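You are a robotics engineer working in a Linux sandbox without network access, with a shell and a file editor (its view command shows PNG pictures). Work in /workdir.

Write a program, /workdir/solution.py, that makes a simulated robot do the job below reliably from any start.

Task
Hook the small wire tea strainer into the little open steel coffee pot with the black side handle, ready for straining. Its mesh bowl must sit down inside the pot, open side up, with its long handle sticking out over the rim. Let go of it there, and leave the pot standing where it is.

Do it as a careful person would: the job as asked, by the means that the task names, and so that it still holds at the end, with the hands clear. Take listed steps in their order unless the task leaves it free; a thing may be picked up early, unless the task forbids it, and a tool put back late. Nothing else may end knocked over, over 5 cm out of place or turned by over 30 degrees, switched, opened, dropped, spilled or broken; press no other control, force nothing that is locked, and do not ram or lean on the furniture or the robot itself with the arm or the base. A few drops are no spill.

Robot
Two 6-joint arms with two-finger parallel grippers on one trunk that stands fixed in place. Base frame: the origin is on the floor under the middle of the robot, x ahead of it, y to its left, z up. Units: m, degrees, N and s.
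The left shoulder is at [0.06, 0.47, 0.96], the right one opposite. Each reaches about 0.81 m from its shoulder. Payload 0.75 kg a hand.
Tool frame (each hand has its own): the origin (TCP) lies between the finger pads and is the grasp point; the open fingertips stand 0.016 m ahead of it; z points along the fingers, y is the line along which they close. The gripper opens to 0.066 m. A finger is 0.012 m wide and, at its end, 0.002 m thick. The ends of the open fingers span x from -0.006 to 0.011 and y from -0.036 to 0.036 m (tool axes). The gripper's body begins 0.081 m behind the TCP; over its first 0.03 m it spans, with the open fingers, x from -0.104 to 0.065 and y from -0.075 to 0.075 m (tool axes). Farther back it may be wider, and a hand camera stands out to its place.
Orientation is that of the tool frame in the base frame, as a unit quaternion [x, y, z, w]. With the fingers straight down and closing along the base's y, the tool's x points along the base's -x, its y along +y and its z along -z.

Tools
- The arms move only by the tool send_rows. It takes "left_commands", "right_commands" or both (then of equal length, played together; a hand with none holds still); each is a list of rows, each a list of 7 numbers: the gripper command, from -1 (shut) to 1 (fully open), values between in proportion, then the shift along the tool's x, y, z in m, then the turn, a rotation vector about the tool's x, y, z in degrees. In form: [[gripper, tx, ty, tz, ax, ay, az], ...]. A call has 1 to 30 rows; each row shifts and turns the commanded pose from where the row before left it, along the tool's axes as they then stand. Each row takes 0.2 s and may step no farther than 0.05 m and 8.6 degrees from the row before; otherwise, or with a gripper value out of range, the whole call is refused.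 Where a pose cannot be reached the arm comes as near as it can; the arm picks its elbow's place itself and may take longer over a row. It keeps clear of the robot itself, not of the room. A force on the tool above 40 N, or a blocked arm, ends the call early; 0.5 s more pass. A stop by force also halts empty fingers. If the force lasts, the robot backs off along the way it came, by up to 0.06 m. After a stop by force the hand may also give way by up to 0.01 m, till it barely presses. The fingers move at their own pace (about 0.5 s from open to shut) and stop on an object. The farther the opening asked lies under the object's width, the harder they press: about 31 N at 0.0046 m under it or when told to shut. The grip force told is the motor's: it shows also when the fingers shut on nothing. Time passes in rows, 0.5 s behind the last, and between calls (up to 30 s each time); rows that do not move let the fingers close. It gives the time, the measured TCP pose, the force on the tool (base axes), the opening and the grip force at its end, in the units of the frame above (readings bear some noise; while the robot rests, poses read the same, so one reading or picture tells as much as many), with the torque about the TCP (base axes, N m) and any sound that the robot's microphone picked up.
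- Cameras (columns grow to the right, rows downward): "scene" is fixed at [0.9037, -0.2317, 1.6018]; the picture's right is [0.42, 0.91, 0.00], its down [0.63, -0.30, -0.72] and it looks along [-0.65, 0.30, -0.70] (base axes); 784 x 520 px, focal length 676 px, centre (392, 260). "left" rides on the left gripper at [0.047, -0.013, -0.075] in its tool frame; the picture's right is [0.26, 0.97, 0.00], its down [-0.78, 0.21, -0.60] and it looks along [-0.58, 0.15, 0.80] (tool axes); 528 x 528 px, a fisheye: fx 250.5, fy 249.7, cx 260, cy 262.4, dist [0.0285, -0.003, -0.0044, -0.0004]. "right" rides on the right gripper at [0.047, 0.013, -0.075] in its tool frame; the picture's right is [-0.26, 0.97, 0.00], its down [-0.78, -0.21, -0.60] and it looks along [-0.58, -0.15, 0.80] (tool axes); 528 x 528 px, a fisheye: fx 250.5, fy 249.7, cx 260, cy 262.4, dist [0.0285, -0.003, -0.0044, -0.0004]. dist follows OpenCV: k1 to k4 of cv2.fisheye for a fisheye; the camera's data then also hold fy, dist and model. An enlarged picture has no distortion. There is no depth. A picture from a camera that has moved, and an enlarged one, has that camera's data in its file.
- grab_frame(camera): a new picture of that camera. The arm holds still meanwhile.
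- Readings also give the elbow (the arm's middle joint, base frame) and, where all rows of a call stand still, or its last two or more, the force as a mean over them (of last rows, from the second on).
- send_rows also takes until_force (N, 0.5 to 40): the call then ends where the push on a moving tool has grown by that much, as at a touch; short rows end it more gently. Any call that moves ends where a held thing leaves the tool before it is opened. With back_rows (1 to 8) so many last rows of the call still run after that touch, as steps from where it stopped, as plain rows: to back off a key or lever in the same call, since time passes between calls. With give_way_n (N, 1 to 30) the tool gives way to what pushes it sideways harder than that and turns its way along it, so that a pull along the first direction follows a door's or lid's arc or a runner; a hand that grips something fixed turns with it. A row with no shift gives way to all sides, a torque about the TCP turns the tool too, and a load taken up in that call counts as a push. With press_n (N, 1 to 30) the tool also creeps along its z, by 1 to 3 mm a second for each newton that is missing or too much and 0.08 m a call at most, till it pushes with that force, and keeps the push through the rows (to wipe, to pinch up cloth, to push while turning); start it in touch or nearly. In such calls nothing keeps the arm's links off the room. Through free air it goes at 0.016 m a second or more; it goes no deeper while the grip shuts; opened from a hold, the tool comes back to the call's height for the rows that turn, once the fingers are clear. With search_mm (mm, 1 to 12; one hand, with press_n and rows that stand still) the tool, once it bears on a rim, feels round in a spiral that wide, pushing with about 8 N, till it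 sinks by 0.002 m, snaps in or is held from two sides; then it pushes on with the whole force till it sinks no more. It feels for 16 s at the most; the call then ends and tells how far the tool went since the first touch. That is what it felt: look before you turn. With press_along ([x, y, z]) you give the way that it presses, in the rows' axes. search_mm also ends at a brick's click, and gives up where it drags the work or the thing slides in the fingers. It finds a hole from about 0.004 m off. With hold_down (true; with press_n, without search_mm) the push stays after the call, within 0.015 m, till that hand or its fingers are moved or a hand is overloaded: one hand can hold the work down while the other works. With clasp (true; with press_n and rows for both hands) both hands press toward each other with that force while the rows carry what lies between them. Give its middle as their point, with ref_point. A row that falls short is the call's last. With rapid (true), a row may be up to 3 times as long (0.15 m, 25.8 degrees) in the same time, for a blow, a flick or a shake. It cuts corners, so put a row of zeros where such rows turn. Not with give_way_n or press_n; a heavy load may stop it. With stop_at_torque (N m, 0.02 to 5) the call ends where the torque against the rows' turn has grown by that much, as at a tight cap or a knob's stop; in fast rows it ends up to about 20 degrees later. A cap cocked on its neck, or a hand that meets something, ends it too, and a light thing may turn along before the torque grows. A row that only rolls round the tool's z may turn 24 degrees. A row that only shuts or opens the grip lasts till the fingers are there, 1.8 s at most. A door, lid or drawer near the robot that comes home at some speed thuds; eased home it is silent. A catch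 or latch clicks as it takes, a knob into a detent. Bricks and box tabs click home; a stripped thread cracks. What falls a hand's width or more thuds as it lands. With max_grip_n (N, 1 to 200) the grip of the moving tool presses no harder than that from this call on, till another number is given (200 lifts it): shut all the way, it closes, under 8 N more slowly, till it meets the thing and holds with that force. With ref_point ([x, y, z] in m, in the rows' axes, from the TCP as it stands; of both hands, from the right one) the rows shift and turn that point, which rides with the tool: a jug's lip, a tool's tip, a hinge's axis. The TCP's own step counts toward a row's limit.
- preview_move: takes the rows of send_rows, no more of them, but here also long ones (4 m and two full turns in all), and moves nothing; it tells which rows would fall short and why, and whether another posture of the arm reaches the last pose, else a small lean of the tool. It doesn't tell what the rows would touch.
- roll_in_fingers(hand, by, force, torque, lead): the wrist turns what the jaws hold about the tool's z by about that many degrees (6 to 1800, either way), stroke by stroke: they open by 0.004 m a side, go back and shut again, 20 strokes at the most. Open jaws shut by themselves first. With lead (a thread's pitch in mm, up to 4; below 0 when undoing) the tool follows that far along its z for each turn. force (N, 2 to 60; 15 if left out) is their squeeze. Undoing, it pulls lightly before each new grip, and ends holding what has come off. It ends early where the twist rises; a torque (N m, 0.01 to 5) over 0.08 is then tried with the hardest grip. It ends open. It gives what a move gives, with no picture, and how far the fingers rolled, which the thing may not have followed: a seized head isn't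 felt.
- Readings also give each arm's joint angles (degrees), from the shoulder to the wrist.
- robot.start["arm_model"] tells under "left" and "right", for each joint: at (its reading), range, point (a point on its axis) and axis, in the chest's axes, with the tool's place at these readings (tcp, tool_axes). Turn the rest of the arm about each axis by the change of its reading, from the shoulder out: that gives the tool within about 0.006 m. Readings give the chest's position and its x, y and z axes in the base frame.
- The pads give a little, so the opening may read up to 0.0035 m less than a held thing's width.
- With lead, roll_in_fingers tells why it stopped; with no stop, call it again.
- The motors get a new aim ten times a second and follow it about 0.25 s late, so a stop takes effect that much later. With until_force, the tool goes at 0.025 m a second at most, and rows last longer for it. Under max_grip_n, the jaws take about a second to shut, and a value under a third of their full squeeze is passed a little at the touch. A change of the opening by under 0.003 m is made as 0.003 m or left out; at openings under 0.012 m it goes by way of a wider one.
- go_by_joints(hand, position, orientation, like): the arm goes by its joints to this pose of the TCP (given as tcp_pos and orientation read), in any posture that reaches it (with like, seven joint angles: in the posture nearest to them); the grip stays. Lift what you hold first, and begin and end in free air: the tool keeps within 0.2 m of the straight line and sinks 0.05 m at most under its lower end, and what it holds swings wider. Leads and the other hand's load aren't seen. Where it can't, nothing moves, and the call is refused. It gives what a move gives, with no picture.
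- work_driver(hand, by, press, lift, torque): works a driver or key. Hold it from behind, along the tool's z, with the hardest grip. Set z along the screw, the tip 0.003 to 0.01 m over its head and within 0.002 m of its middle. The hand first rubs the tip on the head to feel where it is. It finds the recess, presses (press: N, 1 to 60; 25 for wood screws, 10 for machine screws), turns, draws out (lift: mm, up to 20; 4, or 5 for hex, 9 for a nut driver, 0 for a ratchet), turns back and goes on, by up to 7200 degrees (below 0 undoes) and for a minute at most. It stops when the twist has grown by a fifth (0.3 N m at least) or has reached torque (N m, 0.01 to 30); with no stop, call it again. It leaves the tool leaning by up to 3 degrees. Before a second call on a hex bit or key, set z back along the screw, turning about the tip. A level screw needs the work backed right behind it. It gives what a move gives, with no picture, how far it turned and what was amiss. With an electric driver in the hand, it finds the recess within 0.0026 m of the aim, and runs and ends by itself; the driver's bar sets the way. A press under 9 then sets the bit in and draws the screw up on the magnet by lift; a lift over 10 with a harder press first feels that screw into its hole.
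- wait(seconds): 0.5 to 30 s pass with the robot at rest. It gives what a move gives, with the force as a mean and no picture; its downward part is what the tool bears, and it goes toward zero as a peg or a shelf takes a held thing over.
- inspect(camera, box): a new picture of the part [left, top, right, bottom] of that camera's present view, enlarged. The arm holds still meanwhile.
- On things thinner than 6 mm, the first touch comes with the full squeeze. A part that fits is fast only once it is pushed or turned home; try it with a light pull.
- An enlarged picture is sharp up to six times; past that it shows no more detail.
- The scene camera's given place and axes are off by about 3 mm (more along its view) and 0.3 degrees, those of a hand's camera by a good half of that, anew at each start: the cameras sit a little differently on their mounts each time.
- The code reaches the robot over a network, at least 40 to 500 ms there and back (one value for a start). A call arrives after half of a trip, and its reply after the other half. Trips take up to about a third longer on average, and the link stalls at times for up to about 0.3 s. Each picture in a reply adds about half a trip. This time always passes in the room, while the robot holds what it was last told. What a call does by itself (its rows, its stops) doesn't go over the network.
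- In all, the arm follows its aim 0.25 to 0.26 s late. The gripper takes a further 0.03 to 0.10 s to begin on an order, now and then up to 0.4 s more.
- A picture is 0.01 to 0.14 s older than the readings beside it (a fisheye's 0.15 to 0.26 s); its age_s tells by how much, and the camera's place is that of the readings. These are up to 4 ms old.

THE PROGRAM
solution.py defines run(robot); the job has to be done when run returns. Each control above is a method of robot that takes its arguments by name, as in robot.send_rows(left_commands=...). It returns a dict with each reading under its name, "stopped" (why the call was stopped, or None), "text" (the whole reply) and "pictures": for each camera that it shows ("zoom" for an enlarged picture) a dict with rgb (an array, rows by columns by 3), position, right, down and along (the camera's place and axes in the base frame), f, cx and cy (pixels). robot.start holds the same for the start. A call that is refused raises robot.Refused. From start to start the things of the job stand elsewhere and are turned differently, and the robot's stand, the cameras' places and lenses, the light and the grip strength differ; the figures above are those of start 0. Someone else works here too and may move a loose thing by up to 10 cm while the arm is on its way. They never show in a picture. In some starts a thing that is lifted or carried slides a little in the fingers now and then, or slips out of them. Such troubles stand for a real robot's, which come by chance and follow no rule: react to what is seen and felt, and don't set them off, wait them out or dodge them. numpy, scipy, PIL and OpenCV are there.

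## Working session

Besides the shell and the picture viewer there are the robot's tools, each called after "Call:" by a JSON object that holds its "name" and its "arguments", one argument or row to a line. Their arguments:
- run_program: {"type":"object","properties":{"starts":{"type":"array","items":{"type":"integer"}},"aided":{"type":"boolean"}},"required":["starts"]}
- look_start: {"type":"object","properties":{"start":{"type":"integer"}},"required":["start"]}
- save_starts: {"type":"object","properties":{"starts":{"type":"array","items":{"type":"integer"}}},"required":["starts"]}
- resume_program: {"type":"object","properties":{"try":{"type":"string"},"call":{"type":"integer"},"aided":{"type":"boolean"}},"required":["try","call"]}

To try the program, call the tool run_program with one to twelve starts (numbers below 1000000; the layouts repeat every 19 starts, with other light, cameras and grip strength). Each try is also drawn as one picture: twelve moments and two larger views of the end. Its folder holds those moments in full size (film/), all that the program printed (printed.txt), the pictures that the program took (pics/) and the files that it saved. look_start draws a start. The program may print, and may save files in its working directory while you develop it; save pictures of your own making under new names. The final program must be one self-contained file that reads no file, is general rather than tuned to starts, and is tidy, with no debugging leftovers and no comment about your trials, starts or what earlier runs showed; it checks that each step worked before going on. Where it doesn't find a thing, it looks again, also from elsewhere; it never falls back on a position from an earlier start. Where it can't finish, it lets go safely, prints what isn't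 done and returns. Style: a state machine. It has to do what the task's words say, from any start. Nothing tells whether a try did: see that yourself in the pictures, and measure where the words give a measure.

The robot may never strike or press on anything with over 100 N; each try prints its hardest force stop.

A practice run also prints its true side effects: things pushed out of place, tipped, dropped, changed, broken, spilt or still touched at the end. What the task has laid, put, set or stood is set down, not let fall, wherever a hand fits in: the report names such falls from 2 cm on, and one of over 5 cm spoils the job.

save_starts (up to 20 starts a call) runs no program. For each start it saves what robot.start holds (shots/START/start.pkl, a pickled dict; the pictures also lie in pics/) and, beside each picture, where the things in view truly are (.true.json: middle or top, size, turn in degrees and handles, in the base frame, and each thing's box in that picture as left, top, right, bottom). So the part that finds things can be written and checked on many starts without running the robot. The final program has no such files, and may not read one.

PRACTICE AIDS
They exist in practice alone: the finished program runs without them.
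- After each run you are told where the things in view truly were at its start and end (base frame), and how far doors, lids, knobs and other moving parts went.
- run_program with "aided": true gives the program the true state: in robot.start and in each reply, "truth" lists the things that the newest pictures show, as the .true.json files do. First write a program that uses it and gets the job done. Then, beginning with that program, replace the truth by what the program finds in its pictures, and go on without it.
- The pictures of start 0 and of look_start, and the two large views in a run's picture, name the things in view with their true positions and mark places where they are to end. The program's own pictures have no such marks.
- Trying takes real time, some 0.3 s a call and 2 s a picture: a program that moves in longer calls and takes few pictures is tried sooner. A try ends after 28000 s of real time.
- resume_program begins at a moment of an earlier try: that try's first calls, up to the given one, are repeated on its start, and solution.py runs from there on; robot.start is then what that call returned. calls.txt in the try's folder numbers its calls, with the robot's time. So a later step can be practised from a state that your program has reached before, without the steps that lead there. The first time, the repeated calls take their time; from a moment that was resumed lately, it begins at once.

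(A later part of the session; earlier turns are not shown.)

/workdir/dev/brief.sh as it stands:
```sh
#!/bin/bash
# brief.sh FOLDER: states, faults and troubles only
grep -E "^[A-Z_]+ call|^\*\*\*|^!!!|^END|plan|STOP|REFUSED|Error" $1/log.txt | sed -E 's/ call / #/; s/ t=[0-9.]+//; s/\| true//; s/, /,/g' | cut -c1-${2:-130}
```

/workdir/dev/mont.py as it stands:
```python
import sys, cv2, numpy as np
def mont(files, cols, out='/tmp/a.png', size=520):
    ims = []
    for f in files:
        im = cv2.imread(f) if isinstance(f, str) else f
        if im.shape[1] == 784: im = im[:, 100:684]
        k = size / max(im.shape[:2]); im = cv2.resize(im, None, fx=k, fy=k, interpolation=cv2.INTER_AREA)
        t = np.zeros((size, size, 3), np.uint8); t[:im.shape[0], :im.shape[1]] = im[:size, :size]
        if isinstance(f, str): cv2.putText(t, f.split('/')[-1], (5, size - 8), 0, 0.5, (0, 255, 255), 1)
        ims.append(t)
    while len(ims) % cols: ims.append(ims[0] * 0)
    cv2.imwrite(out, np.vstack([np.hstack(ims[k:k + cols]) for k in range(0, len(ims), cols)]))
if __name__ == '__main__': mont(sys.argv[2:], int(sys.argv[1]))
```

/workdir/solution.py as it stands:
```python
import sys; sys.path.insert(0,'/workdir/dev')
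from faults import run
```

```bash
cd /workdir; for s in 5 7 14 15; do echo == $s; bash dev/brief.sh runs/033_start$s 160 | head -30; done; cat dev/faults.txt; cp dev/sol.py solution.py; python -m pyflakes solution.py 2>&1 | head; awk 'length>130' solution.py | wc -l
```

```text
== 5
SURVEY #0 open 0.066  S ([0.532,0.156,0.906],88.0,0) P ([0.47,-0.052,0.931],-46.0,0)
CHOOSE #7 open 0.066  S ([0.532,0.156,0.906],88.0,0) P ([0.47,-0.052,0.931],-46.0,0)
  plan left [100.   0.  -1.] z [-0.59  0.   -0.81] goal [454.1 -25.7 944.5] yaw 93.7 tilt 0.0 True
APPROACH #7 open 0.066  S ([0.532,0.156,0.906],88.0,0) P ([0.47,-0.052,0.931],-46.0,0)
ALIGN #12 open 0.066  S ([0.532,0.156,0.906],88.0,0) P ([0.47,-0.052,0.931],-46.0,0)
GRIP #17 open 0.066  S ([0.532,0.156,0.906],88.0,0) P ([0.47,-0.052,0.931],-46.0,0)
LIFT #18 open 0.0209  S ([0.531,0.157,0.907],89.0,0) P ([0.47,-0.052,0.931],-46.0,0)
*** FAULT carry 1 lay [80,0,0.05]
!!! TROUBLE a step was cut short (pretended slip)
LIFT #26 open 0.0  S ([0.465,0.213,0.902],100.0,85) P ([0.47,-0.052,0.931],-46.0,0)
!!! TROUBLE the strainer has left the fingers
RELEASE #26 open 0.0  S ([0.465,0.213,0.902],100.0,85) P ([0.47,-0.052,0.931],-46.0,0)
RETREAT #27 open 0.0659  S ([0.465,0.213,0.902],100.0,85) P ([0.47,-0.052,0.931],-46.0,0)
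SURVEY #29 open 0.0659  S ([0.465,0.213,0.902],100.0,85) P ([0.47,-0.052,0.931],-46.0,0)
CHOOSE #33 open 0.0659  S ([0.465,0.213,0.902],100.0,85) P ([0.47,-0.052,0.931],-46.0,0)
  plan left [-18.  31.  -2.] z [-0.71 -0.41 -0.57] goal [507.8 172.1 930.9] yaw 80.0 tilt 0.0 False
APPROACH #33 open 0.0659  S ([0.465,0.213,0.902],100.0,85) P ([0.47,-0.052,0.931],-46.0,0)
ALIGN #37 open 0.0659  S ([0.465,0.213,0.902],100.0,85) P ([0.47,-0.052,0.931],-46.0,0)
GRIP #44 open 0.0659  S ([0.465,0.213,0.902],100.0,85) P ([0.47,-0.052,0.931],-46.0,0)
LIFT #45 open 0.0047  S ([0.467,0.208,0.903],97.0,79) P ([0.47,-0.052,0.931],-46.0,0)
CARRY #49 open 0.0046  S ([0.464,0.207,0.919],98.0,81) P ([0.47,-0.052,0.931],-46.0,0)
SET_DOWN #51 open 0.0044  S ([0.533,0.233,0.914],83.0,5) P ([0.47,-0.052,0.931],-46.0,0)
RELEASE #58 open 0.0044  S ([0.514,0.232,0.909],80.0,1) P ([0.47,-0.052,0.931],-46.0,0)
RETREAT #59 open 0.0655  S ([0.514,0.232,0.906],80.0,0) P ([0.47,-0.052,0.931],-46.0,0)
SURVEY #61 open 0.0655  S ([0.514,0.232,0.906],80.0,0) P ([0.47,-0.052,0.931],-46.0,0)
CHOOSE #63 open 0.0655  S ([0.514,0.232,0.906],80.0,0) P ([0.47,-0.052,0.931],-46.0,0)
  plan left [100.   0.  -1.] z [-0.59  0.   -0.81] goal [454.1 -25.8 944.5] yaw 89.2 tilt 0.2 True
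APPROACH #63 open 0.0655  S ([0.514,0.232,0.906],80.0,0) P ([0.47,-0.052,0.931],-46.0,0)
ALIGN #66 open 0.0655  S ([0.514,0.232,0.906],80.0,0) P ([0.47,-0.052,0.931],-46.0,0)
GRIP #71 open 0.0655  S ([0.514,0.232,0.906],80.0,0) P ([0.47,-0.052,0.931],-46.0,0)
== 7
SURVEY #0 open 0.066  S ([0.52,0.325,0.906],86.0,0) P ([0.44,-0.116,0.931],166.0,0)
CHOOSE #6 open 0.066  S ([0.52,0.325,0.906],86.0,0) P ([0.44,-0.116,0.931],166.0,0)
  plan left [100.   0.  -1.] z [-0.67  0.   -0.74] goal [ 471.9 -119.3  944.5] yaw 109.3 tilt 0.0 True
APPROACH #6 open 0.066  S ([0.52,0.325,0.906],86.0,0) P ([0.44,-0.116,0.931],166.0,0)
ALIGN #11 open 0.066  S ([0.52,0.325,0.906],86.0,0) P ([0.44,-0.116,0.931],166.0,0)
GRIP #16 open 0.066  S ([0.52,0.325,0.906],86.0,0) P ([0.44,-0.116,0.931],166.0,0)
LIFT #17 open 0.0215  S ([0.521,0.325,0.906],86.0,0) P ([0.44,-0.116,0.931],166.0,0)
CARRY #20 open 0.0215  S ([0.519,0.326,0.921],86.0,0) P ([0.44,-0.116,0.931],166.0,0)
*** FAULT lift 2 lay [80]
!!! TROUBLE a step was cut short (pretended slip)
LIFT #27 open 0.0  S ([0.514,0.13,0.902],8.0,85) P ([0.44,-0.116,0.931],166.0,0)
!!! TROUBLE the strainer has left the fingers
RELEASE #27 open 0.0  S ([0.514,0.13,0.902],8.0,85) P ([0.44,-0.116,0.931],166.0,0)
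RETREAT #28 open 0.066  S ([0.514,0.13,0.902],8.0,85) P ([0.44,-0.116,0.931],166.0,0)
SURVEY #30 open 0.066  S ([0.514,0.13,0.902],8.0,85) P ([0.44,-0.116,0.931],166.0,0)
CHOOSE #55 open 0.066  S ([0.514,0.13,0.902],8.0,85) P ([0.44,-0.116,0.931],166.0,0)
  plan left [-31. -18.  -2.] z [-0.35  0.61 -0.71] goal [452.1 144.2 930.9] yaw -100.0 tilt 0.0 False
APPROACH #55 open 0.066  S ([0.514,0.13,0.902],8.0,85) P ([0.44,-0.116,0.931],166.0,0)
ALIGN #58 open 0.066  S ([0.514,0.13,0.902],8.0,85) P ([0.44,-0.116,0.931],166.0,0)
GRIP #63 open 0.066  S ([0.514,0.13,0.902],8.0,85) P ([0.44,-0.116,0.931],166.0,0)
LIFT #64 open 0.003  S ([0.507,0.127,0.904],10.0,82) P ([0.44,-0.116,0.931],166.0,0)
CARRY #67 open 0.0026  S ([0.505,0.122,0.916],7.0,84) P ([0.44,-0.116,0.931],166.0,0)
SET_DOWN #70 open 0.0026  S ([0.443,0.081,0.928],-99.0,2) P ([0.44,-0.116,0.931],166.0,0)
RELEASE #76 open 0.0026  S ([0.438,0.078,0.907],-100.0,0) P ([0.44,-0.116,0.931],166.0,0)
RETREAT #77 open 0.066  S ([0.438,0.078,0.906],-100.0,0) P ([0.44,-0.116,0.931],166.0,0)
SURVEY #79 open 0.066  S ([0.438,0.078,0.906],-100.0,0) P ([0.44,-0.116,0.931],166.0,0)
CHOOSE #81 open 0.066  S ([0.438,0.078,0.906],-100.0,0) P ([0.44,-0.116,0.931],166.0,0)
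  plan right [110.   0.  -1.] z [-0.59  0.   -0.81] goal [ 471.9 -119.3  944.5] yaw -98.4 tilt 0.4 True
APPROACH #81 open 0.066  S ([0.438,0.078,0.906],-100.0,0) P ([0.44,-0.116,0.931],166.0,0)
ALIGN #85 open 0.066  S ([0.438,0.078,0.906],-100.0,0) P ([0.44,-0.116,0.931],166.0,0)
== 14
SURVEY #0 open 0.066  S ([0.549,0.188,0.906],109.0,0) P ([0.505,-0.058,0.931],114.0,0)
CHOOSE #7 open 0.066  S ([0.549,0.188,0.906],109.0,0) P ([0.505,-0.058,0.931],114.0,0)
  plan left [110.   0.  -1.] z [-0.73  0.   -0.68] goal [516.5 -86.  944.5] yaw 163.6 tilt 0.0 True
APPROACH #7 open 0.066  S ([0.549,0.188,0.906],109.0,0) P ([0.505,-0.058,0.931],114.0,0)
ALIGN #12 open 0.066  S ([0.549,0.188,0.906],109.0,0) P ([0.505,-0.058,0.931],114.0,0)
GRIP #17 open 0.066  S ([0.549,0.188,0.906],109.0,0) P ([0.505,-0.058,0.931],114.0,0)
LIFT #18 open 0.0195  S ([0.548,0.188,0.907],110.0,0) P ([0.505,-0.058,0.931],114.0,0)
*** FAULT carry 1 lay [80,-0.05,0.05]
!!! TROUBLE a step was cut short (pretended slip)
LIFT #27 open 0.0005  S ([0.508,0.259,0.932],90.0,8) P ([0.505,-0.058,0.931],114.0,0)
!!! TROUBLE the strainer has left the fingers
RELEASE #27 open 0.0005  S ([0.508,0.259,0.932],90.0,8) P ([0.505,-0.058,0.931],114.0,0)
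RETREAT #28 open 0.066  S ([0.511,0.264,0.908],89.0,1) P ([0.505,-0.058,0.931],114.0,0)
SURVEY #30 open 0.066  S ([0.522,0.279,0.906],83.0,0) P ([0.505,-0.058,0.931],114.0,0)
CHOOSE #36 open 0.066  S ([0.522,0.279,0.906],83.0,0) P ([0.505,-0.058,0.931],114.0,0)
  plan left [100.   0.  -1.] z [-0.73  0.   -0.68] goal [516.5 -86.  944.6] yaw 164.0 tilt 0.1 True
APPROACH #36 open 0.066  S ([0.522,0.279,0.906],83.0,0) P ([0.505,-0.058,0.931],114.0,0)
ALIGN #39 open 0.066  S ([0.522,0.279,0.906],83.0,0) P ([0.505,-0.058,0.931],114.0,0)
GRIP #44 open 0.066  S ([0.522,0.279,0.906],83.0,0) P ([0.505,-0.058,0.931],114.0,0)
LIFT #45 open 0.0205  S ([0.521,0.279,0.906],83.0,0) P ([0.505,-0.058,0.931],114.0,0)
CARRY #49 open 0.0205  S ([0.52,0.28,0.924],84.0,1) P ([0.505,-0.058,0.931],114.0,0)
LIFT #51 open 0.0205  S ([0.493,0.159,1.027],114.0,1) P ([0.505,-0.058,0.931],114.0,0)
CARRY #54 open 0.0205  S ([0.492,0.159,1.026],114.0,1) P ([0.505,-0.058,0.931],114.0,0)
LIFT #56 open 0.0205  S ([0.469,0.046,1.027],138.0,1) P ([0.505,-0.058,0.931],114.0,0)
CARRY #58 open 0.0205  S ([0.469,0.046,1.027],138.0,1) P ([0.505,-0.058,0.931],114.0,0)
INSERT #60 open 0.0205  S ([0.452,-0.067,1.021],164.0,1) P ([0.505,-0.058,0.931],114.0,0)
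RELEASE #77 open 0.0205  S ([0.458,-0.07,0.927],164.0,2) P ([0.505,-0.058,0.931],114.0,0)
RETREAT #78 open 0.066  S ([0.458,-0.068,0.924],162.0,6) P ([0.505,-0.058,0.931],114.0,0)
SURVEY #80 open 0.066  S ([0.458,-0.068,0.924],162.0,6) P ([0.505,-0.058,0.931],114.0,0)
CHECK #82 open 0.066  S ([0.458,-0.068,0.924],162.0,6) P ([0.505,-0.058,0.931],114.0,0)
== 15
SURVEY #0 open 0.0659  S ([0.58,0.136,0.906],115.0,0) P ([0.454,-0.05,0.931],160.0,0)
CHOOSE #6 open 0.0659  S ([0.58,0.136,0.906],115.0,0) P ([0.454,-0.05,0.931],160.0,0)
  plan left [100.   0.  -1.] z [-0.59  0.   -0.81] goal [485.1 -63.8 944.5] yaw 109.6 tilt 0.0 True
APPROACH #6 open 0.0659  S ([0.58,0.136,0.906],115.0,0) P ([0.454,-0.05,0.931],160.0,0)
ALIGN #11 open 0.0659  S ([0.58,0.136,0.906],115.0,0) P ([0.454,-0.05,0.931],160.0,0)
GRIP #16 open 0.0659  S ([0.58,0.136,0.906],115.0,0) P ([0.454,-0.05,0.931],160.0,0)
LIFT #17 open 0.0195  S ([0.579,0.136,0.906],116.0,0) P ([0.454,-0.05,0.931],160.0,0)
*** FAULT carry 1 lay [80,-0.1,0.05]
!!! TROUBLE a step was cut short (pretended slip)
LIFT #25 open 0.0158  S ([0.485,0.215,0.935],114.0,80) P ([0.454,-0.05,0.931],160.0,0)
CARRY #28 open 0.0158  S ([0.485,0.215,0.935],114.0,80) P ([0.454,-0.05,0.931],160.0,0)
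LIFT #30 open 0.0158  S ([0.469,0.075,0.99],110.0,29) P ([0.454,-0.05,0.931],160.0,0)
CARRY #33 open 0.0158  S ([0.469,0.075,0.99],110.0,29) P ([0.454,-0.05,0.931],160.0,0)
INSERT #35 open 0.0158  S ([0.463,-0.012,1.014],102.0,1) P ([0.454,-0.05,0.931],160.0,0)
RELEASE #49 open 0.0158  S ([0.471,0.0,0.925],101.0,1) P ([0.454,-0.05,0.931],160.0,0)
RETREAT #50 open 0.0659  S ([0.472,0.001,0.923],100.0,6) P ([0.454,-0.05,0.931],160.0,0)
SURVEY #52 open 0.0659  S ([0.472,0.001,0.923],100.0,6) P ([0.454,-0.05,0.931],160.0,0)
CHECK #54 open 0.0659  S ([0.472,0.001,0.923],100.0,6) P ([0.454,-0.05,0.931],160.0,0)
FINISH #56 open 0.0659  S ([0.472,0.001,0.923],100.0,6) P ([0.454,-0.05,0.931],160.0,0)
END 56 70.0 cpu 8.7  S ([0.472,0.001,0.923],100.0,6) P ([0.454,-0.05,0.931],160.0,0)
{1: [('lift', 2, 'lay', 80, 0.05, 0), ],
 7: [('lift', 2, 'lay', 80), ],
 12: [('carry', 1, 'lay', 80), ],
 14: [('carry', 1, 'lay', 80, -0.05, 0.05), ],
 15: [('carry', 1, 'lay', 80, -0.1, 0.05), ],
 5: [('carry', 1, 'lay', 80, 0, 0.05), ],
}
python3.13: No module named pyflakes
1
```

Call:
{"name": "run_program", "arguments": {
  "starts": [6001,6002,6003,6004,6005,6006,6007,6008,6009,6010,6011,6012]
}}

```text
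start 6001: the program ran to its end; ended at 43 s after 41 calls; force stops 0; side effects: none; picture: runs/034_start6001/film.png
truly, at the start (base frame, m): tea strainer middle [0.486, 0.135, 0.906], turned 79.0 degrees; little coffee pot middle [0.589, -0.076, 0.931], turned -85.0 degrees
truly, at the end (base frame, m): tea strainer middle [0.545, 0.006, 0.921], turned 129.0 degrees; coffee pot top [0.586, -0.045, 0.884], turned -85.0 degrees; nutcracker lever middle [0.74, 0.184, 1.054], turned to -49.9 degrees (shut -50.0, open 18.0)
truly, parts that move: nutcracker lever turns from -50 (shut) to 18 (open) degrees: -49.9 at the start, -49.9 to -49.9 on the way, -49.9 at the end; cutlery drawer slides from 0 (shut) to 350 (open) mm: 0 at the start, 0 to 0 on the way, 0 at the end; spoon drawer slides from 0 (shut) to 350 (open) mm: 0 at the start, 0 to 0 on the way, 0 at the end
Done: the strainer sits in the pot.

start 6002: the program ran to its end; ended at 62 s after 44 calls; force stops 0; side effects: none; picture: runs/034_start6002/film.png
truly, at the start (base frame, m): tea strainer middle [0.536, 0.147, 0.906], turned -146.0 degrees; coffee pot top [0.543, -0.104, 0.884], turned 86.0 degrees; little coffee pot middle [0.545, -0.073, 0.931], turned 86.0 degrees
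truly, at the end (base frame, m): tea strainer middle [0.491, -0.068, 0.923], turned 146.0 degrees; coffee pot top [0.543, -0.104, 0.884], turned 86.0 degrees; nutcracker lever middle [0.74, 0.234, 1.054], turned to -49.9 degrees (shut -50.0, open 18.0); little coffee pot middle [0.545, -0.073, 0.931], turned 86.0 degrees
truly, parts that move: nutcracker lever turns from -50 (shut) to 18 (open) degrees: -49.9 at the start, -49.9 to -49.9 on the way, -49.9 at the end; cutlery drawer slides from 0 (shut) to 350 (open) mm: 0 at the start, 0 to 0 on the way, 0 at the end
Done: the strainer sits in the pot.

start 6003: the program ran to its end; ended at 47 s after 44 calls; force stops 0; side effects: none; picture: runs/034_start6003/film.png
truly, at the start (base frame, m): tea strainer middle [0.591, 0.215, 0.906], turned 108.0 degrees; coffee pot top [0.549, -0.02, 0.884], turned -40.0 degrees; little coffee pot middle [0.573, -0.04, 0.931], turned -40.0 degrees
truly, at the end (base frame, m): tea strainer middle [0.517, 0.035, 0.923], turned 120.0 degrees; coffee pot top [0.549, -0.02, 0.884], turned -40.0 degrees; nutcracker lever middle [0.74, 0.184, 1.054], turned to -49.9 degrees (shut -50.0, open 18.0)
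truly, parts that move: nutcracker lever turns from -50 (shut) to 18 (open) degrees: -49.9 at the start, -49.9 to -49.9 on the way, -49.9 at the end; cutlery drawer slides from 0 (shut) to 350 (open) mm: 0 at the start, 0 to 0 on the way, 0 at the end; spoon drawer slides from 0 (shut) to 350 (open) mm: 0 at the start, 0 to 0 on the way, 0 at the end
Done: the strainer sits in the pot.

start 6004: the program ran to its end; ended at 46 s after 44 calls; force stops 0; side effects: none; picture: runs/034_start6004/film.png
truly, at the start (base frame, m): tea strainer middle [0.515, 0.118, 0.906], turned 155.0 degrees; coffee pot top [0.481, -0.117, 0.884], turned 86.0 degrees; little coffee pot middle [0.483, -0.086, 0.931], turned 86.0 degrees
truly, at the end (base frame, m): tea strainer middle [0.434, -0.074, 0.923], turned 136.0 degrees; coffee pot top [0.481, -0.117, 0.884], turned 86.0 degrees; little coffee pot middle [0.483, -0.086, 0.931], turned 86.0 degrees
truly, parts that move: nutcracker lever turns from -50 (shut) to 18 (open) degrees: -49.9 at the start, -49.9 to -49.9 on the way, -49.9 at the end; cutlery drawer slides from 0 (shut) to 350 (open) mm: 0 at the start, 0 to 0 on the way, 0 at the end; spoon drawer slides from 0 (shut) to 350 (open) mm: 0 at the start, 0 to 0 on the way, 0 at the end
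Done: the strainer sits in the pot.

start 6005: the program ran to its end; ended at 57 s after 44 calls; force stops 0; side effects: none; picture: runs/034_start6005/film.png
truly, at the start (base frame, m): tea strainer middle [0.44, 0.303, 0.906], turned 95.0 degrees; coffee pot top [0.437, 0.039, 0.884], turned -2.0 degrees; little coffee pot middle [0.468, 0.038, 0.931], turned -2.0 degrees
truly, at the end (base frame, m): tea strainer middle [0.43, 0.103, 0.924], turned 97.0 degrees; coffee pot top [0.437, 0.04, 0.884], turned -3.0 degrees; nutcracker lever middle [0.74, 0.234, 1.054], turned to -49.9 degrees (shut -50.0, open 18.0); little coffee pot middle [0.468, 0.038, 0.931], turned -3.0 degrees
truly, parts that move: nutcracker lever turns from -50 (shut) to 18 (open) degrees: -49.9 at the start, -49.9 to -49.9 on the way, -49.9 at the end; cutlery drawer slides from 0 (shut) to 350 (open) mm: 0 at the start, 0 to 0 on the way, 0 at the end; spoon drawer slides from 0 (shut) to 350 (open) mm: 0 at the start, 0 to 0 on the way, 0 at the end
Done: the strainer sits in the pot.

start 6006: the program ran to its end; ended at 216 s after 141 calls; force stops 0; side effects: none; picture: runs/034_start6006/film.png
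truly, at the start (base frame, m): tea strainer middle [0.528, 0.109, 0.906], turned 154.0 degrees; coffee pot top [0.512, -0.153, 0.884], turned 105.0 degrees; little coffee pot middle [0.504, -0.123, 0.931], turned 105.0 degrees
truly, at the end (base frame, m): tea strainer middle [0.455, -0.126, 0.923], turned 155.0 degrees; coffee pot top [0.512, -0.153, 0.884], turned 105.0 degrees; little coffee pot middle [0.504, -0.123, 0.931], turned 105.0 degrees; orange half middle [0.711, -0.392, 0.912], turned -90.0 degrees; nutcracker lever middle [0.74, 0.184, 1.054], turned to -49.9 degrees (shut -50.0, open 18.0)
truly, parts that move: nutcracker lever turns from -50 (shut) to 18 (open) degrees: -49.9 at the start, -49.9 to -49.9 on the way, -49.9 at the end; cutlery drawer slides from 0 (shut) to 350 (open) mm: 0 at the start, 0 to 0 on the way, 0 at the end; spoon drawer slides from 0 (shut) to 350 (open) mm: 0 at the start, 0 to 0 on the way, 0 at the end
Trouble: the strainer was not found.
Trouble: the goal is out of reach with this hold.
Done: the strainer sits in the pot.

start 6007: the program ran to its end; ended at 50 s after 44 calls; force stops 0; side effects: none; picture: runs/034_start6007/film.png
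truly, at the start (base frame, m): tea strainer middle [0.575, 0.14, 0.906], turned 141.0 degrees; coffee pot top [0.438, -0.034, 0.884], turned -95.0 degrees; little coffee pot middle [0.435, -0.065, 0.931], turned -95.0 degrees
truly, at the end (base frame, m): tea strainer middle [0.389, 0.006, 0.923], turned 141.0 degrees; coffee pot top [0.438, -0.034, 0.884], turned -95.0 degrees; little coffee pot middle [0.435, -0.065, 0.931], turned -95.0 degrees
truly, parts that move: nutcracker lever turns from -50 (shut) to 18 (open) degrees: -49.9 at the start, -49.9 to -49.9 on the way, -49.9 at the end; cutlery drawer slides from 0 (shut) to 350 (open) mm: 0 at the start, 0 to 0 on the way, 0 at the end; spoon drawer slides from 0 (shut) to 350 (open) mm: 0 at the start, 0 to 0 on the way, 0 at the end
Done: the strainer sits in the pot.

start 6008: the program ran to its end; ended at 57 s after 48 calls; force stops 0; side effects: none; picture: runs/034_start6008/film.png
truly, at the start (base frame, m): tea strainer middle [0.485, 0.26, 0.906], turned 28.0 degrees; coffee pot top [0.528, -0.02, 0.884], turned -48.0 degrees; little coffee pot middle [0.549, -0.043, 0.931], turned -48.0 degrees
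truly, at the end (base frame, m): tea strainer middle [0.49, 0.031, 0.923], turned 126.0 degrees; coffee pot top [0.528, -0.02, 0.884], turned -48.0 degrees; nutcracker lever middle [0.74, 0.234, 1.054], turned to -49.9 degrees (shut -50.0, open 18.0)
truly, parts that move: nutcracker lever turns from -50 (shut) to 18 (open) degrees: -49.9 at the start, -49.9 to -49.9 on the way, -49.9 at the end; cutlery drawer slides from 0 (shut) to 350 (open) mm: 0 at the start, 0 to 0 on the way, 0 at the end; spoon drawer slides from 0 (shut) to 350 (open) mm: 0 at the start, 0 to 0 on the way, 0 at the end
Done: the strainer sits in the pot.

start 6009: the program ran to its end; ended at 51 s after 45 calls; force stops 0; side effects: none; picture: runs/034_start6009/film.png
truly, at the start (base frame, m): tea strainer middle [0.532, 0.157, 0.906], turned 88.0 degrees; coffee pot top [0.448, -0.029, 0.884], turned -46.0 degrees; little coffee pot middle [0.47, -0.051, 0.931], turned -46.0 degrees
truly, at the end (base frame, m): tea strainer middle [0.443, 0.035, 0.923], turned 94.0 degrees; coffee pot top [0.448, -0.029, 0.884], turned -46.0 degrees; little coffee pot middle [0.47, -0.051, 0.931], turned -46.0 degrees; nutcracker lever middle [0.74, 0.184, 1.054], turned to -49.9 degrees (shut -50.0, open 18.0)
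truly, parts that move: nutcracker lever turns from -50 (shut) to 18 (open) degrees: -49.9 at the start, -49.9 to -49.9 on the way, -49.9 at the end; cutlery drawer slides from 0 (shut) to 350 (open) mm: 0 at the start, 0 to 0 on the way, 0 at the end; spoon drawer slides from 0 (shut) to 350 (open) mm: 0 at the start, 0 to 0 on the way, 0 at the end
Done: the strainer sits in the pot.

start 6010: the program ran to its end; ended at 115 s after 70 calls; force stops 0; side effects: none; picture: runs/034_start6010/film.png
truly, at the start (base frame, m): tea strainer middle [0.511, 0.162, 0.906], turned 20.0 degrees; coffee pot top [0.441, -0.041, 0.884], turned -92.0 degrees; little coffee pot middle [0.44, -0.072, 0.931], turned -92.0 degrees
truly, at the end (base frame, m): tea strainer middle [0.445, 0.023, 0.922], turned 87.0 degrees; coffee pot top [0.441, -0.041, 0.884], turned -92.0 degrees; little coffee pot middle [0.44, -0.072, 0.931], turned -92.0 degrees; nutcracker lever middle [0.74, 0.184, 1.054], turned to -49.9 degrees (shut -50.0, open 18.0)
truly, parts that move: nutcracker lever turns from -50 (shut) to 18 (open) degrees: -49.9 at the start, -49.9 to -49.9 on the way, -49.9 at the end; cutlery drawer slides from 0 (shut) to 350 (open) mm: 0 at the start, 0 to 0 on the way, 0 at the end; spoon drawer slides from 0 (shut) to 350 (open) mm: 0 at the start, 0 to 0 on the way, 0 at the end
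Done: the strainer sits in the pot.

start 6011: the program ran to its end; ended at 58 s after 48 calls; force stops 0; side effects: none; picture: runs/034_start6011/film.png
truly, at the start (base frame, m): tea strainer middle [0.52, 0.325, 0.906], turned 86.0 degrees; coffee pot top [0.47, -0.124, 0.884], turned 166.0 degrees; little coffee pot middle [0.44, -0.116, 0.931], turned 166.0 degrees
truly, at the end (base frame, m): tea strainer middle [0.448, -0.064, 0.923], turned 111.0 degrees; coffee pot top [0.47, -0.124, 0.884], turned 166.0 degrees; little coffee pot middle [0.44, -0.116, 0.931], turned 166.0 degrees; nutcracker lever middle [0.74, 0.184, 1.054], turned to -49.9 degrees (shut -50.0, open 18.0)
truly, parts that move: nutcracker lever turns from -50 (shut) to 18 (open) degrees: -49.9 at the start, -49.9 to -49.9 on the way, -49.9 at the end; cutlery drawer slides from 0 (shut) to 350 (open) mm: 0 at the start, 0 to 0 on the way, 0 at the end; spoon drawer slides from 0 (shut) to 350 (open) mm: 0 at the start, 0 to 0 on the way, 0 at the end
Done: the strainer sits in the pot.

start 6012: the program ran to its end; ended at 62 s after 53 calls; force stops 0; side effects: none; picture: runs/034_start6012/film.png
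truly, at the start (base frame, m): tea strainer middle [0.525, 0.358, 0.906], turned 161.0 degrees; coffee pot top [0.566, -0.144, 0.884], turned -99.0 degrees; little coffee pot middle [0.561, -0.175, 0.931], turned -99.0 degrees
truly, at the end (base frame, m): tea strainer middle [0.528, -0.092, 0.923], turned 127.0 degrees; coffee pot top [0.566, -0.144, 0.884], turned -99.0 degrees; little coffee pot middle [0.561, -0.175, 0.931], turned -99.0 degrees; nutcracker lever middle [0.74, 0.234, 1.054], turned to -49.9 degrees (shut -50.0, open 18.0)
truly, parts that move: nutcracker lever turns from -50 (shut) to 18 (open) degrees: -49.9 at the start, -49.9 to -49.9 on the way, -49.9 at the end; cutlery drawer slides from 0 (shut) to 350 (open) mm: 0 at the start, 0 to 0 on the way, 0 at the end; spoon drawer slides from 0 (shut) to 350 (open) mm: 0 at the start, 0 to 0 on the way, 0 at the end
Done: the strainer sits in the pot.
```

View /workdir/runs/034_start6006/film.png

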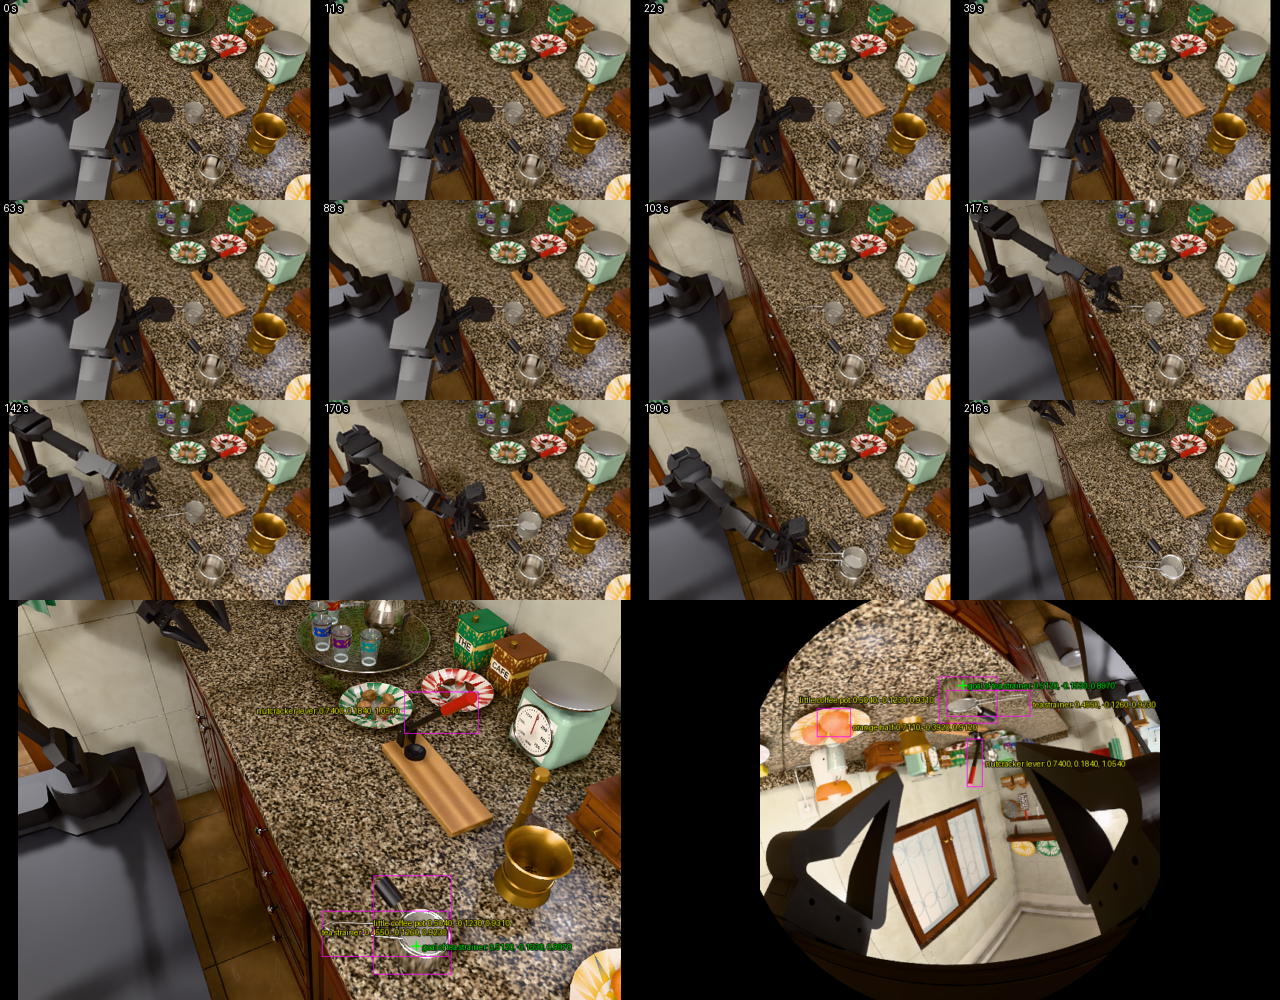

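```bash
cd /workdir/runs/034_start6006; ls; cut -c1-110 calls.txt | awk '{print}' | head -150 | awk '{printf "%s | ", substr($0,1,60)} END {print ""}' | head -c 9000; ls pics | head -20
```

```text
calls.txt
film
film.png
pics
printed.txt
solution.py
1 0.2 s grab_frame | 2 1.2 s inspect | 3 1.9 s inspect | 4 2.5 s inspect | 5 3.2 s grab_frame | 6 4.4 s inspect | 7 5.2 s inspect | 8 5.8 s inspect | 9 6.6 s inspect | 10 7.4 s inspect | 11 11.3 s inspect | 12 15.3 s inspect | 13 16.1 s inspect | 14 16.8 s inspect | 15 17.5 s inspect | 16 18.2 s inspect | 17 19.0 s inspect | 18 19.7 s inspect | 19 20.4 s inspect | 20 21.1 s inspect | 21 21.7 s inspect | 22 22.4 s inspect | 23 23.0 s inspect | 24 23.8 s inspect | 25 24.6 s inspect | 26 25.2 s inspect | 27 25.9 s inspect | 28 26.6 s inspect | 29 27.3 s inspect | 30 27.9 s inspect | 31 28.5 s inspect | 32 29.1 s inspect | 33 29.8 s inspect | 34 30.5 s inspect | 35 31.2 s inspect | 36 31.9 s inspect | 37 32.5 s inspect | 38 33.6 s inspect | 39 34.6 s inspect | 40 35.4 s inspect | 41 36.4 s inspect | 42 37.3 s inspect | 43 38.2 s inspect | 44 39.1 s inspect | 45 43.4 s inspect | 46 44.0 s inspect | 47 49.2 s inspect | 48 49.8 s inspect | 49 56.0 s inspect | 50 56.6 s inspect | 51 62.8 s inspect | 52 65.8 s inspect | 53 72.3 s inspect | 54 79.9 s inspect | 55 88.2 s inspect | 56 97.5 s go_by_joints | 57 97.9 s inspect | 58 101.5 s go_by_joints | 59 101.8 s inspect | 60 102.8 s inspect | 61 103.4 s grab_frame | 62 104.5 s inspect | 63 105.3 s inspect | 64 106.1 s inspect | 65 109.5 s go_by_joints | 66 109.8 s inspect | 67 110.5 s inspect | 68 114.1 s send_rows | 69 114.5 s inspect | 70 117.2 s send_rows | 71 117.5 s inspect | 72 120.0 s send_rows | 73 122.3 s send_rows | 74 124.3 s send_rows | 75 124.7 s inspect | 76 125.4 s inspect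 | 77 126.1 s inspect | 78 129.7 s send_rows | 79 130.0 s inspect | 80 130.7 s inspect | 81 132.8 s send_rows | 82 133.1 s inspect | 83 133.8 s inspect | 84 136.2 s send_rows | 85 138.2 s send_rows | 86 141.7 s send_rows | 87 144.1 s go_by_joints | 88 144.4 s inspect | 89 145.1 s inspect | 90 148.4 s go_by_joints | 91 148.7 s inspect | 92 149.4 s inspect | 93 153.1 s send_rows | 94 153.4 s inspect | 95 155.9 s send_rows | 96 156.3 s inspect | 97 158.8 s send_rows | 98 161.0 s send_rows | 99 163.1 s send_rows | 100 163.4 s inspect | 101 164.4 s inspect | 102 165.1 s inspect | 103 170.4 s send_rows | 104 170.7 s inspect | 105 171.5 s inspect | 106 172.2 s inspect | 107 175.9 s send_rows | 108 176.2 s inspect | 109 176.9 s inspect | 110 180.2 s send_rows | 111 180.6 s inspect | 112 181.2 s inspect | 113 183.3 s send_rows | 114 183.7 s inspect | 115 184.3 s inspect | 116 186.3 s send_rows | 117 186.7 s inspect | 118 187.3 s inspect | 119 189.5 s send_rows | 120 189.8 s inspect | 121 190.5 s inspect | 122 192.6 s send_rows | 123 192.9 s inspect | 124 193.6 s inspect | 125 195.8 s send_rows | 126 196.2 s inspect | 127 196.9 s inspect | 128 199.5 s send_rows | 129 199.8 s inspect | 130 200.5 s inspect | 131 203.2 s send_rows | 132 203.5 s inspect | 133 204.2 s inspect | 134 204.8 s inspect | 135 207.8 s send_rows | 136 211.0 s send_rows | 137 213.6 s go_by_joints | 138 213.9 s inspect | 139 214.6 s inspect | 140 215.4 s inspect | 141 216.0 s inspect | 
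000_left.json
000_left.png
000_right.json
000_right.png
000_scene.json
000_scene.png
001_scene.json
001_scene.png
002_zoom.json
002_zoom.png
003_zoom.json
003_zoom.png
004_zoom.json
004_zoom.png
005_scene.json
005_scene.png
006_zoom.json
006_zoom.png
007_zoom.json
007_zoom.png
```

```bash
cd /workdir; python dev/mont.py 3 runs/034_start6006/pics/000_scene.png runs/034_start6006/pics/006_zoom.png runs/034_start6006/pics/007_zoom.png runs/034_start6006/pics/008_zoom.png runs/034_start6006/pics/062_zoom.png runs/034_start6006/pics/063_zoom.png; cat dev/dbg.py | head -80; ls dev
```

```text
"""Development wrapper: logs states, sightings and fusions next to the truth."""
import sys, time, traceback, pickle
import numpy as np, cv2
import sol
from sol import *
np.set_printoptions(suppress=True, linewidth=200)
LOG = open('log.txt', 'w')
def log(*a): print(*a, file=LOG, flush=True)
def fmt(T): return 'None' if T is None else f"{(T[:3,3]*1e3).round(1)} yaw {np.degrees(yaw_of(T)):.1f} tilt {np.degrees(tilt_of(T)):.1f}"
class Spy:
    def __init__(s, robot): s.r, s.n, s.truth, s.clock = robot, 0, robot.start.get('truth'), 0
    def __getattr__(s, name):
        f = getattr(s.r, name)
        if name in ('start', 'Refused'): return f
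        def call(**k):
            try: out = f(**k)
            except s.r.Refused as e: log('   REFUSED', name, e); raise
            s.n += 1; s.truth = out.get('truth', s.truth); s.clock = out.get('clock', s.clock)
            if out.get('stopped'): log('   STOP', out['text'])
            return out
        return call
    def true(s):
        t = {t['name']: t for t in s.truth or []}
        a, b = t.get('tea strainer'), t.get('little coffee pot')
        return f"| true S {a and (a['centre'], a['yaw'], a['tilt'])} P {b and (b['centre'], b['yaw'], b['tilt'])}" if s.truth else ''
def overlay(view, items, text):
    im = view.rgb[:, :, ::-1].copy()
    for k, (shape, T) in enumerate(items):
        keep = view.visible(shape, T)
        if not keep.any(): continue
        px, n, sc = view.outline(shape, T, keep)
        for p, nn, s, r in zip(px, n, sc, shape.thick[keep]):
            for sg in (-1, 1):
                q = p + sg * r * s * nn
                if np.abs(q).max() < 3000: cv2.circle(im, (int(round(q[0] * 16)), int(round(q[1] * 16))), 14, (0, 0, 255) if shape is STRAINER else (0, 255, 0), -1, cv2.LINE_AA, 4)
    cv2.putText(im, text, (110 if im.shape[1] == 784 else 5, 20), 0, 0.55, (0, 255, 255), 2)
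    return im
def wrap(cls, name, after, before=None):
    f = getattr(cls, name)
    def g(self, *a, **k):
        if before: before(self, *a)
        out = f(self, *a, **k); after(self, out, *a); return out
    g.__name__ = name
    setattr(cls, name, g)
def run(robot, job=Job):
    spy = Spy(robot)
    def viewed(e, v, arm, *a):
        if v is not None: v.tag, v.n, v.items, v.text = (arm.side if arm else 'scene'), spy.n, [], ''
    wrap(Eyes, 'view', viewed)
    def fitted(v, out, shape, guess, *x):
        q, T = out
        d = difference(guess, T)
        log(f"      #{v.n} {v.tag:5s} {shape.name:8s} q {q:.2f} ring {v.quality(shape, T, shape.round):.2f} hdl {v.quality(shape, T, ~shape.round):.2f} n {v.visible(shape, T).sum():3d} {v.scale(T)/1e3:.1f}px/mm d {(d[:3]*1e3).round(1)} {np.degrees(d[3:]).round(1)}")
        v.items.append((shape, T)); v.text += f' {shape.name} {q:.2f}'
        cv2.imwrite(f'fit{v.n:03d}.jpg', overlay(v, v.items, v.tag + v.text))
        pickle.dump(dict(eye=v.eye, axes=v.axes, guess=guess, T=T, x=x, shape=shape.name, q=q, blockers=[(getattr(b, 'name', None) or b.opening, U) for b, U in v.blockers.items()]), open(f'fit{v.n:03d}_{shape.name}.pkl', 'wb'))
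    wrap(View, 'locate', fitted); wrap(View, 'complete', fitted)
    def fused(e, out, *a):
        S, P = e.where.get(STRAINER), e.where.get(POT)
        if S is None or P is None: return log('    fused S', fmt(S), 'P', fmt(P), spy.true())
        foot = apply(S, -BOWL_DEPTH * UP)[0] - P[:3, 3]
        log('    fused S', fmt(S), 'mid', (apply(S, np.array([.0615, 0, -.0245]))[0] * 1e3).round(0), 'P', fmt(P), 'foot', (foot * 1e3).round(1), spy.true())
        if e.holder: log('       held', (inv(e.held)[:3, 3] * 1e3).round(1), 'z', inv(e.held)[:3, 2].round(2), 'y', inv(e.held)[:3, 1].round(2))
        log('       bias', *[f"{a.side} {(difference(a.read, a.tool)[:3]*1e3).round(0)} {np.degrees(difference(a.read, a.tool)[3:]).round(1)}" for a in e.arms])
    wrap(Eyes, 'fuse', fused)
    def moved(a, out, tool, *x):
        if isinstance(tool, list): tool = tool[-1]
        d = difference(tool, a.tool)
        log(f'   {a.side} t={spy.clock} at {(a.tool[:3,3]*1e3).round(0)} miss {(d[:3]*1e3).round(1)} {np.degrees(d[3:]).round(1)} trim {a.trim.round(1)} span {norm(a.wrist(a.tool)):.3f} open {a.opening}')
    wrap(Arm, 'follow', moved); wrap(Arm, 'travel', moved)
    for name, f in list(vars(Job).items()):
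        if callable(f) and not name.startswith('_') and name not in ('run', 'seated', 'failed', 'replan') and f.__code__.co_argcount == 1:
            wrap(Job, name, lambda j, out: None, lambda j, name=name: log(f'{name.upper()} call {spy.n} t={spy.clock} open {j.arm and j.arm.opening}', spy.true()))
    wrap(Job, 'failed', lambda j, out, t, s: log('!!! TROUBLE', t))
    def planned(j, out):
        if j.plan: G = j.plan.grasp.tool; log('  plan', j.plan.arm.side, (G[:3, 3] * 1e3).round(0), 'z', G[:3, 2].round(2), 'goal', fmt(j.plan.goal), j.plan.in_pot)
    wrap(Job, 'choose', planned)
    t0 = time.process_time()
    try: job(spy).run()
    except Exception: log(traceback.format_exc()); print(traceback.format_exc()[-600:])
__pycache__
brief.sh
common.py
dbg.py
draw.py
drops.py
ed.py
exp2.py
exp3.py
exp_base.py
faults.py
faults.txt
kin.py
meas.py
mont.py
polar.py
reach.py
rect.py
sol.py
sol_v1.py
sol_v2.py
sweep.py
t1.py
t10.py
t2.py
t3.py
t4.py
t5.py
t6.py
t7.py
t8.py
t9.py
vision.py[ WARN:0@0.162] global loadsave.cpp:275 findDecoder imread_('runs/034_start6006/pics/063_zoom.png'): can't open/read file: check file path/integrity
Traceback (most recent call last):
  File "/workdir/dev/mont.py", line 13, in <module>
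    if __name__ == '__main__': mont(sys.argv[2:], int(sys.argv[1]))
                               ~~~~^^^^^^^^^^^^^^^^^^^^^^^^^^^^^^^^
  File "/workdir/dev/mont.py", line 6, in mont
    if im.shape[1] == 784: im = im[:, 100:684]
       ^^^^^^^^
AttributeError: 'NoneType' object has no attribute 'shape'
```

View /tmp/a.png

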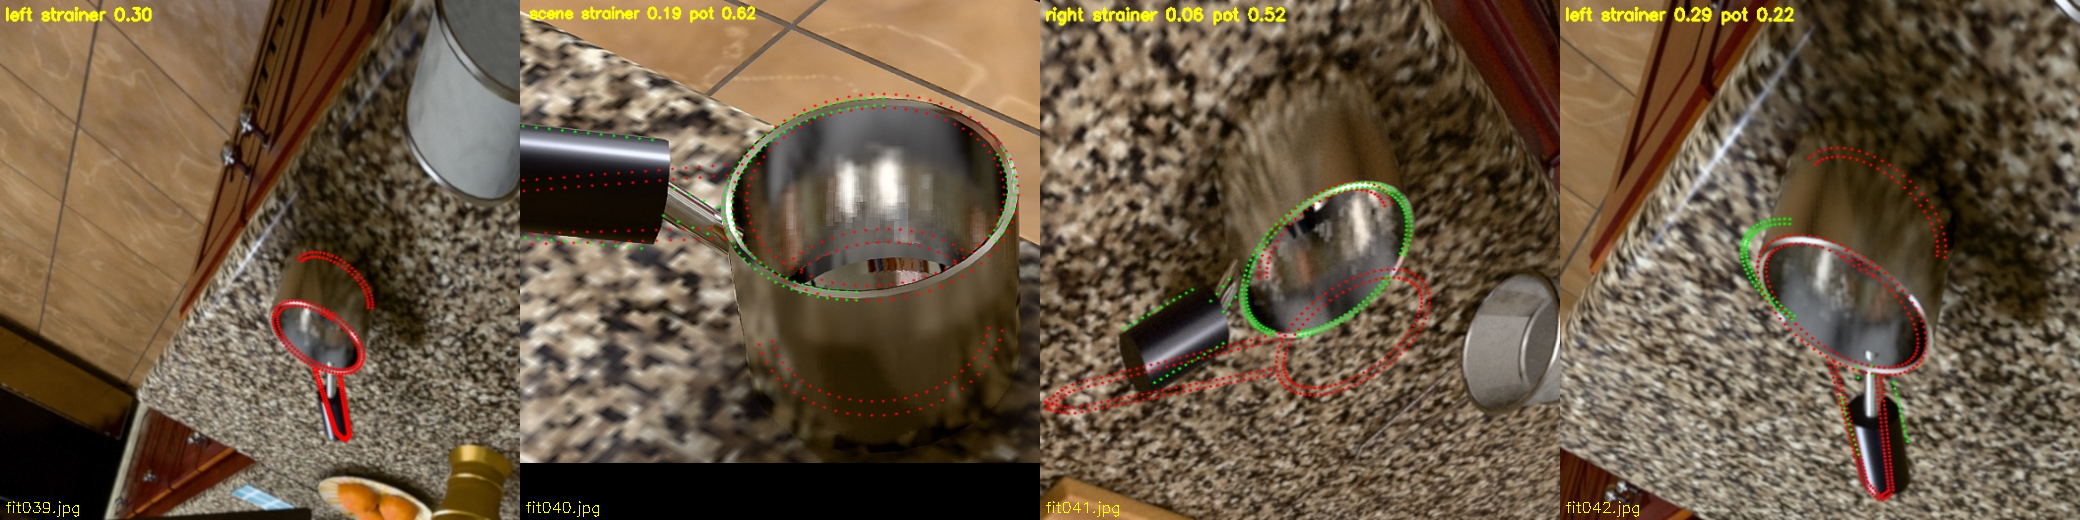

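```bash
cd /workdir; ls runs/034_start6006/pics/*.png | wc -l; ls runs/034_start6006/pics/*.png | tail -3; python dev/mont.py 3 runs/034_start6006/pics/000_scene.png runs/034_start6006/pics/00[6789]_zoom.png runs/034_start6006/pics/010_zoom.png
```

```text
111
runs/034_start6006/pics/165_zoom.png
runs/034_start6006/pics/166_zoom.png
runs/034_start6006/pics/167_zoom.png
```

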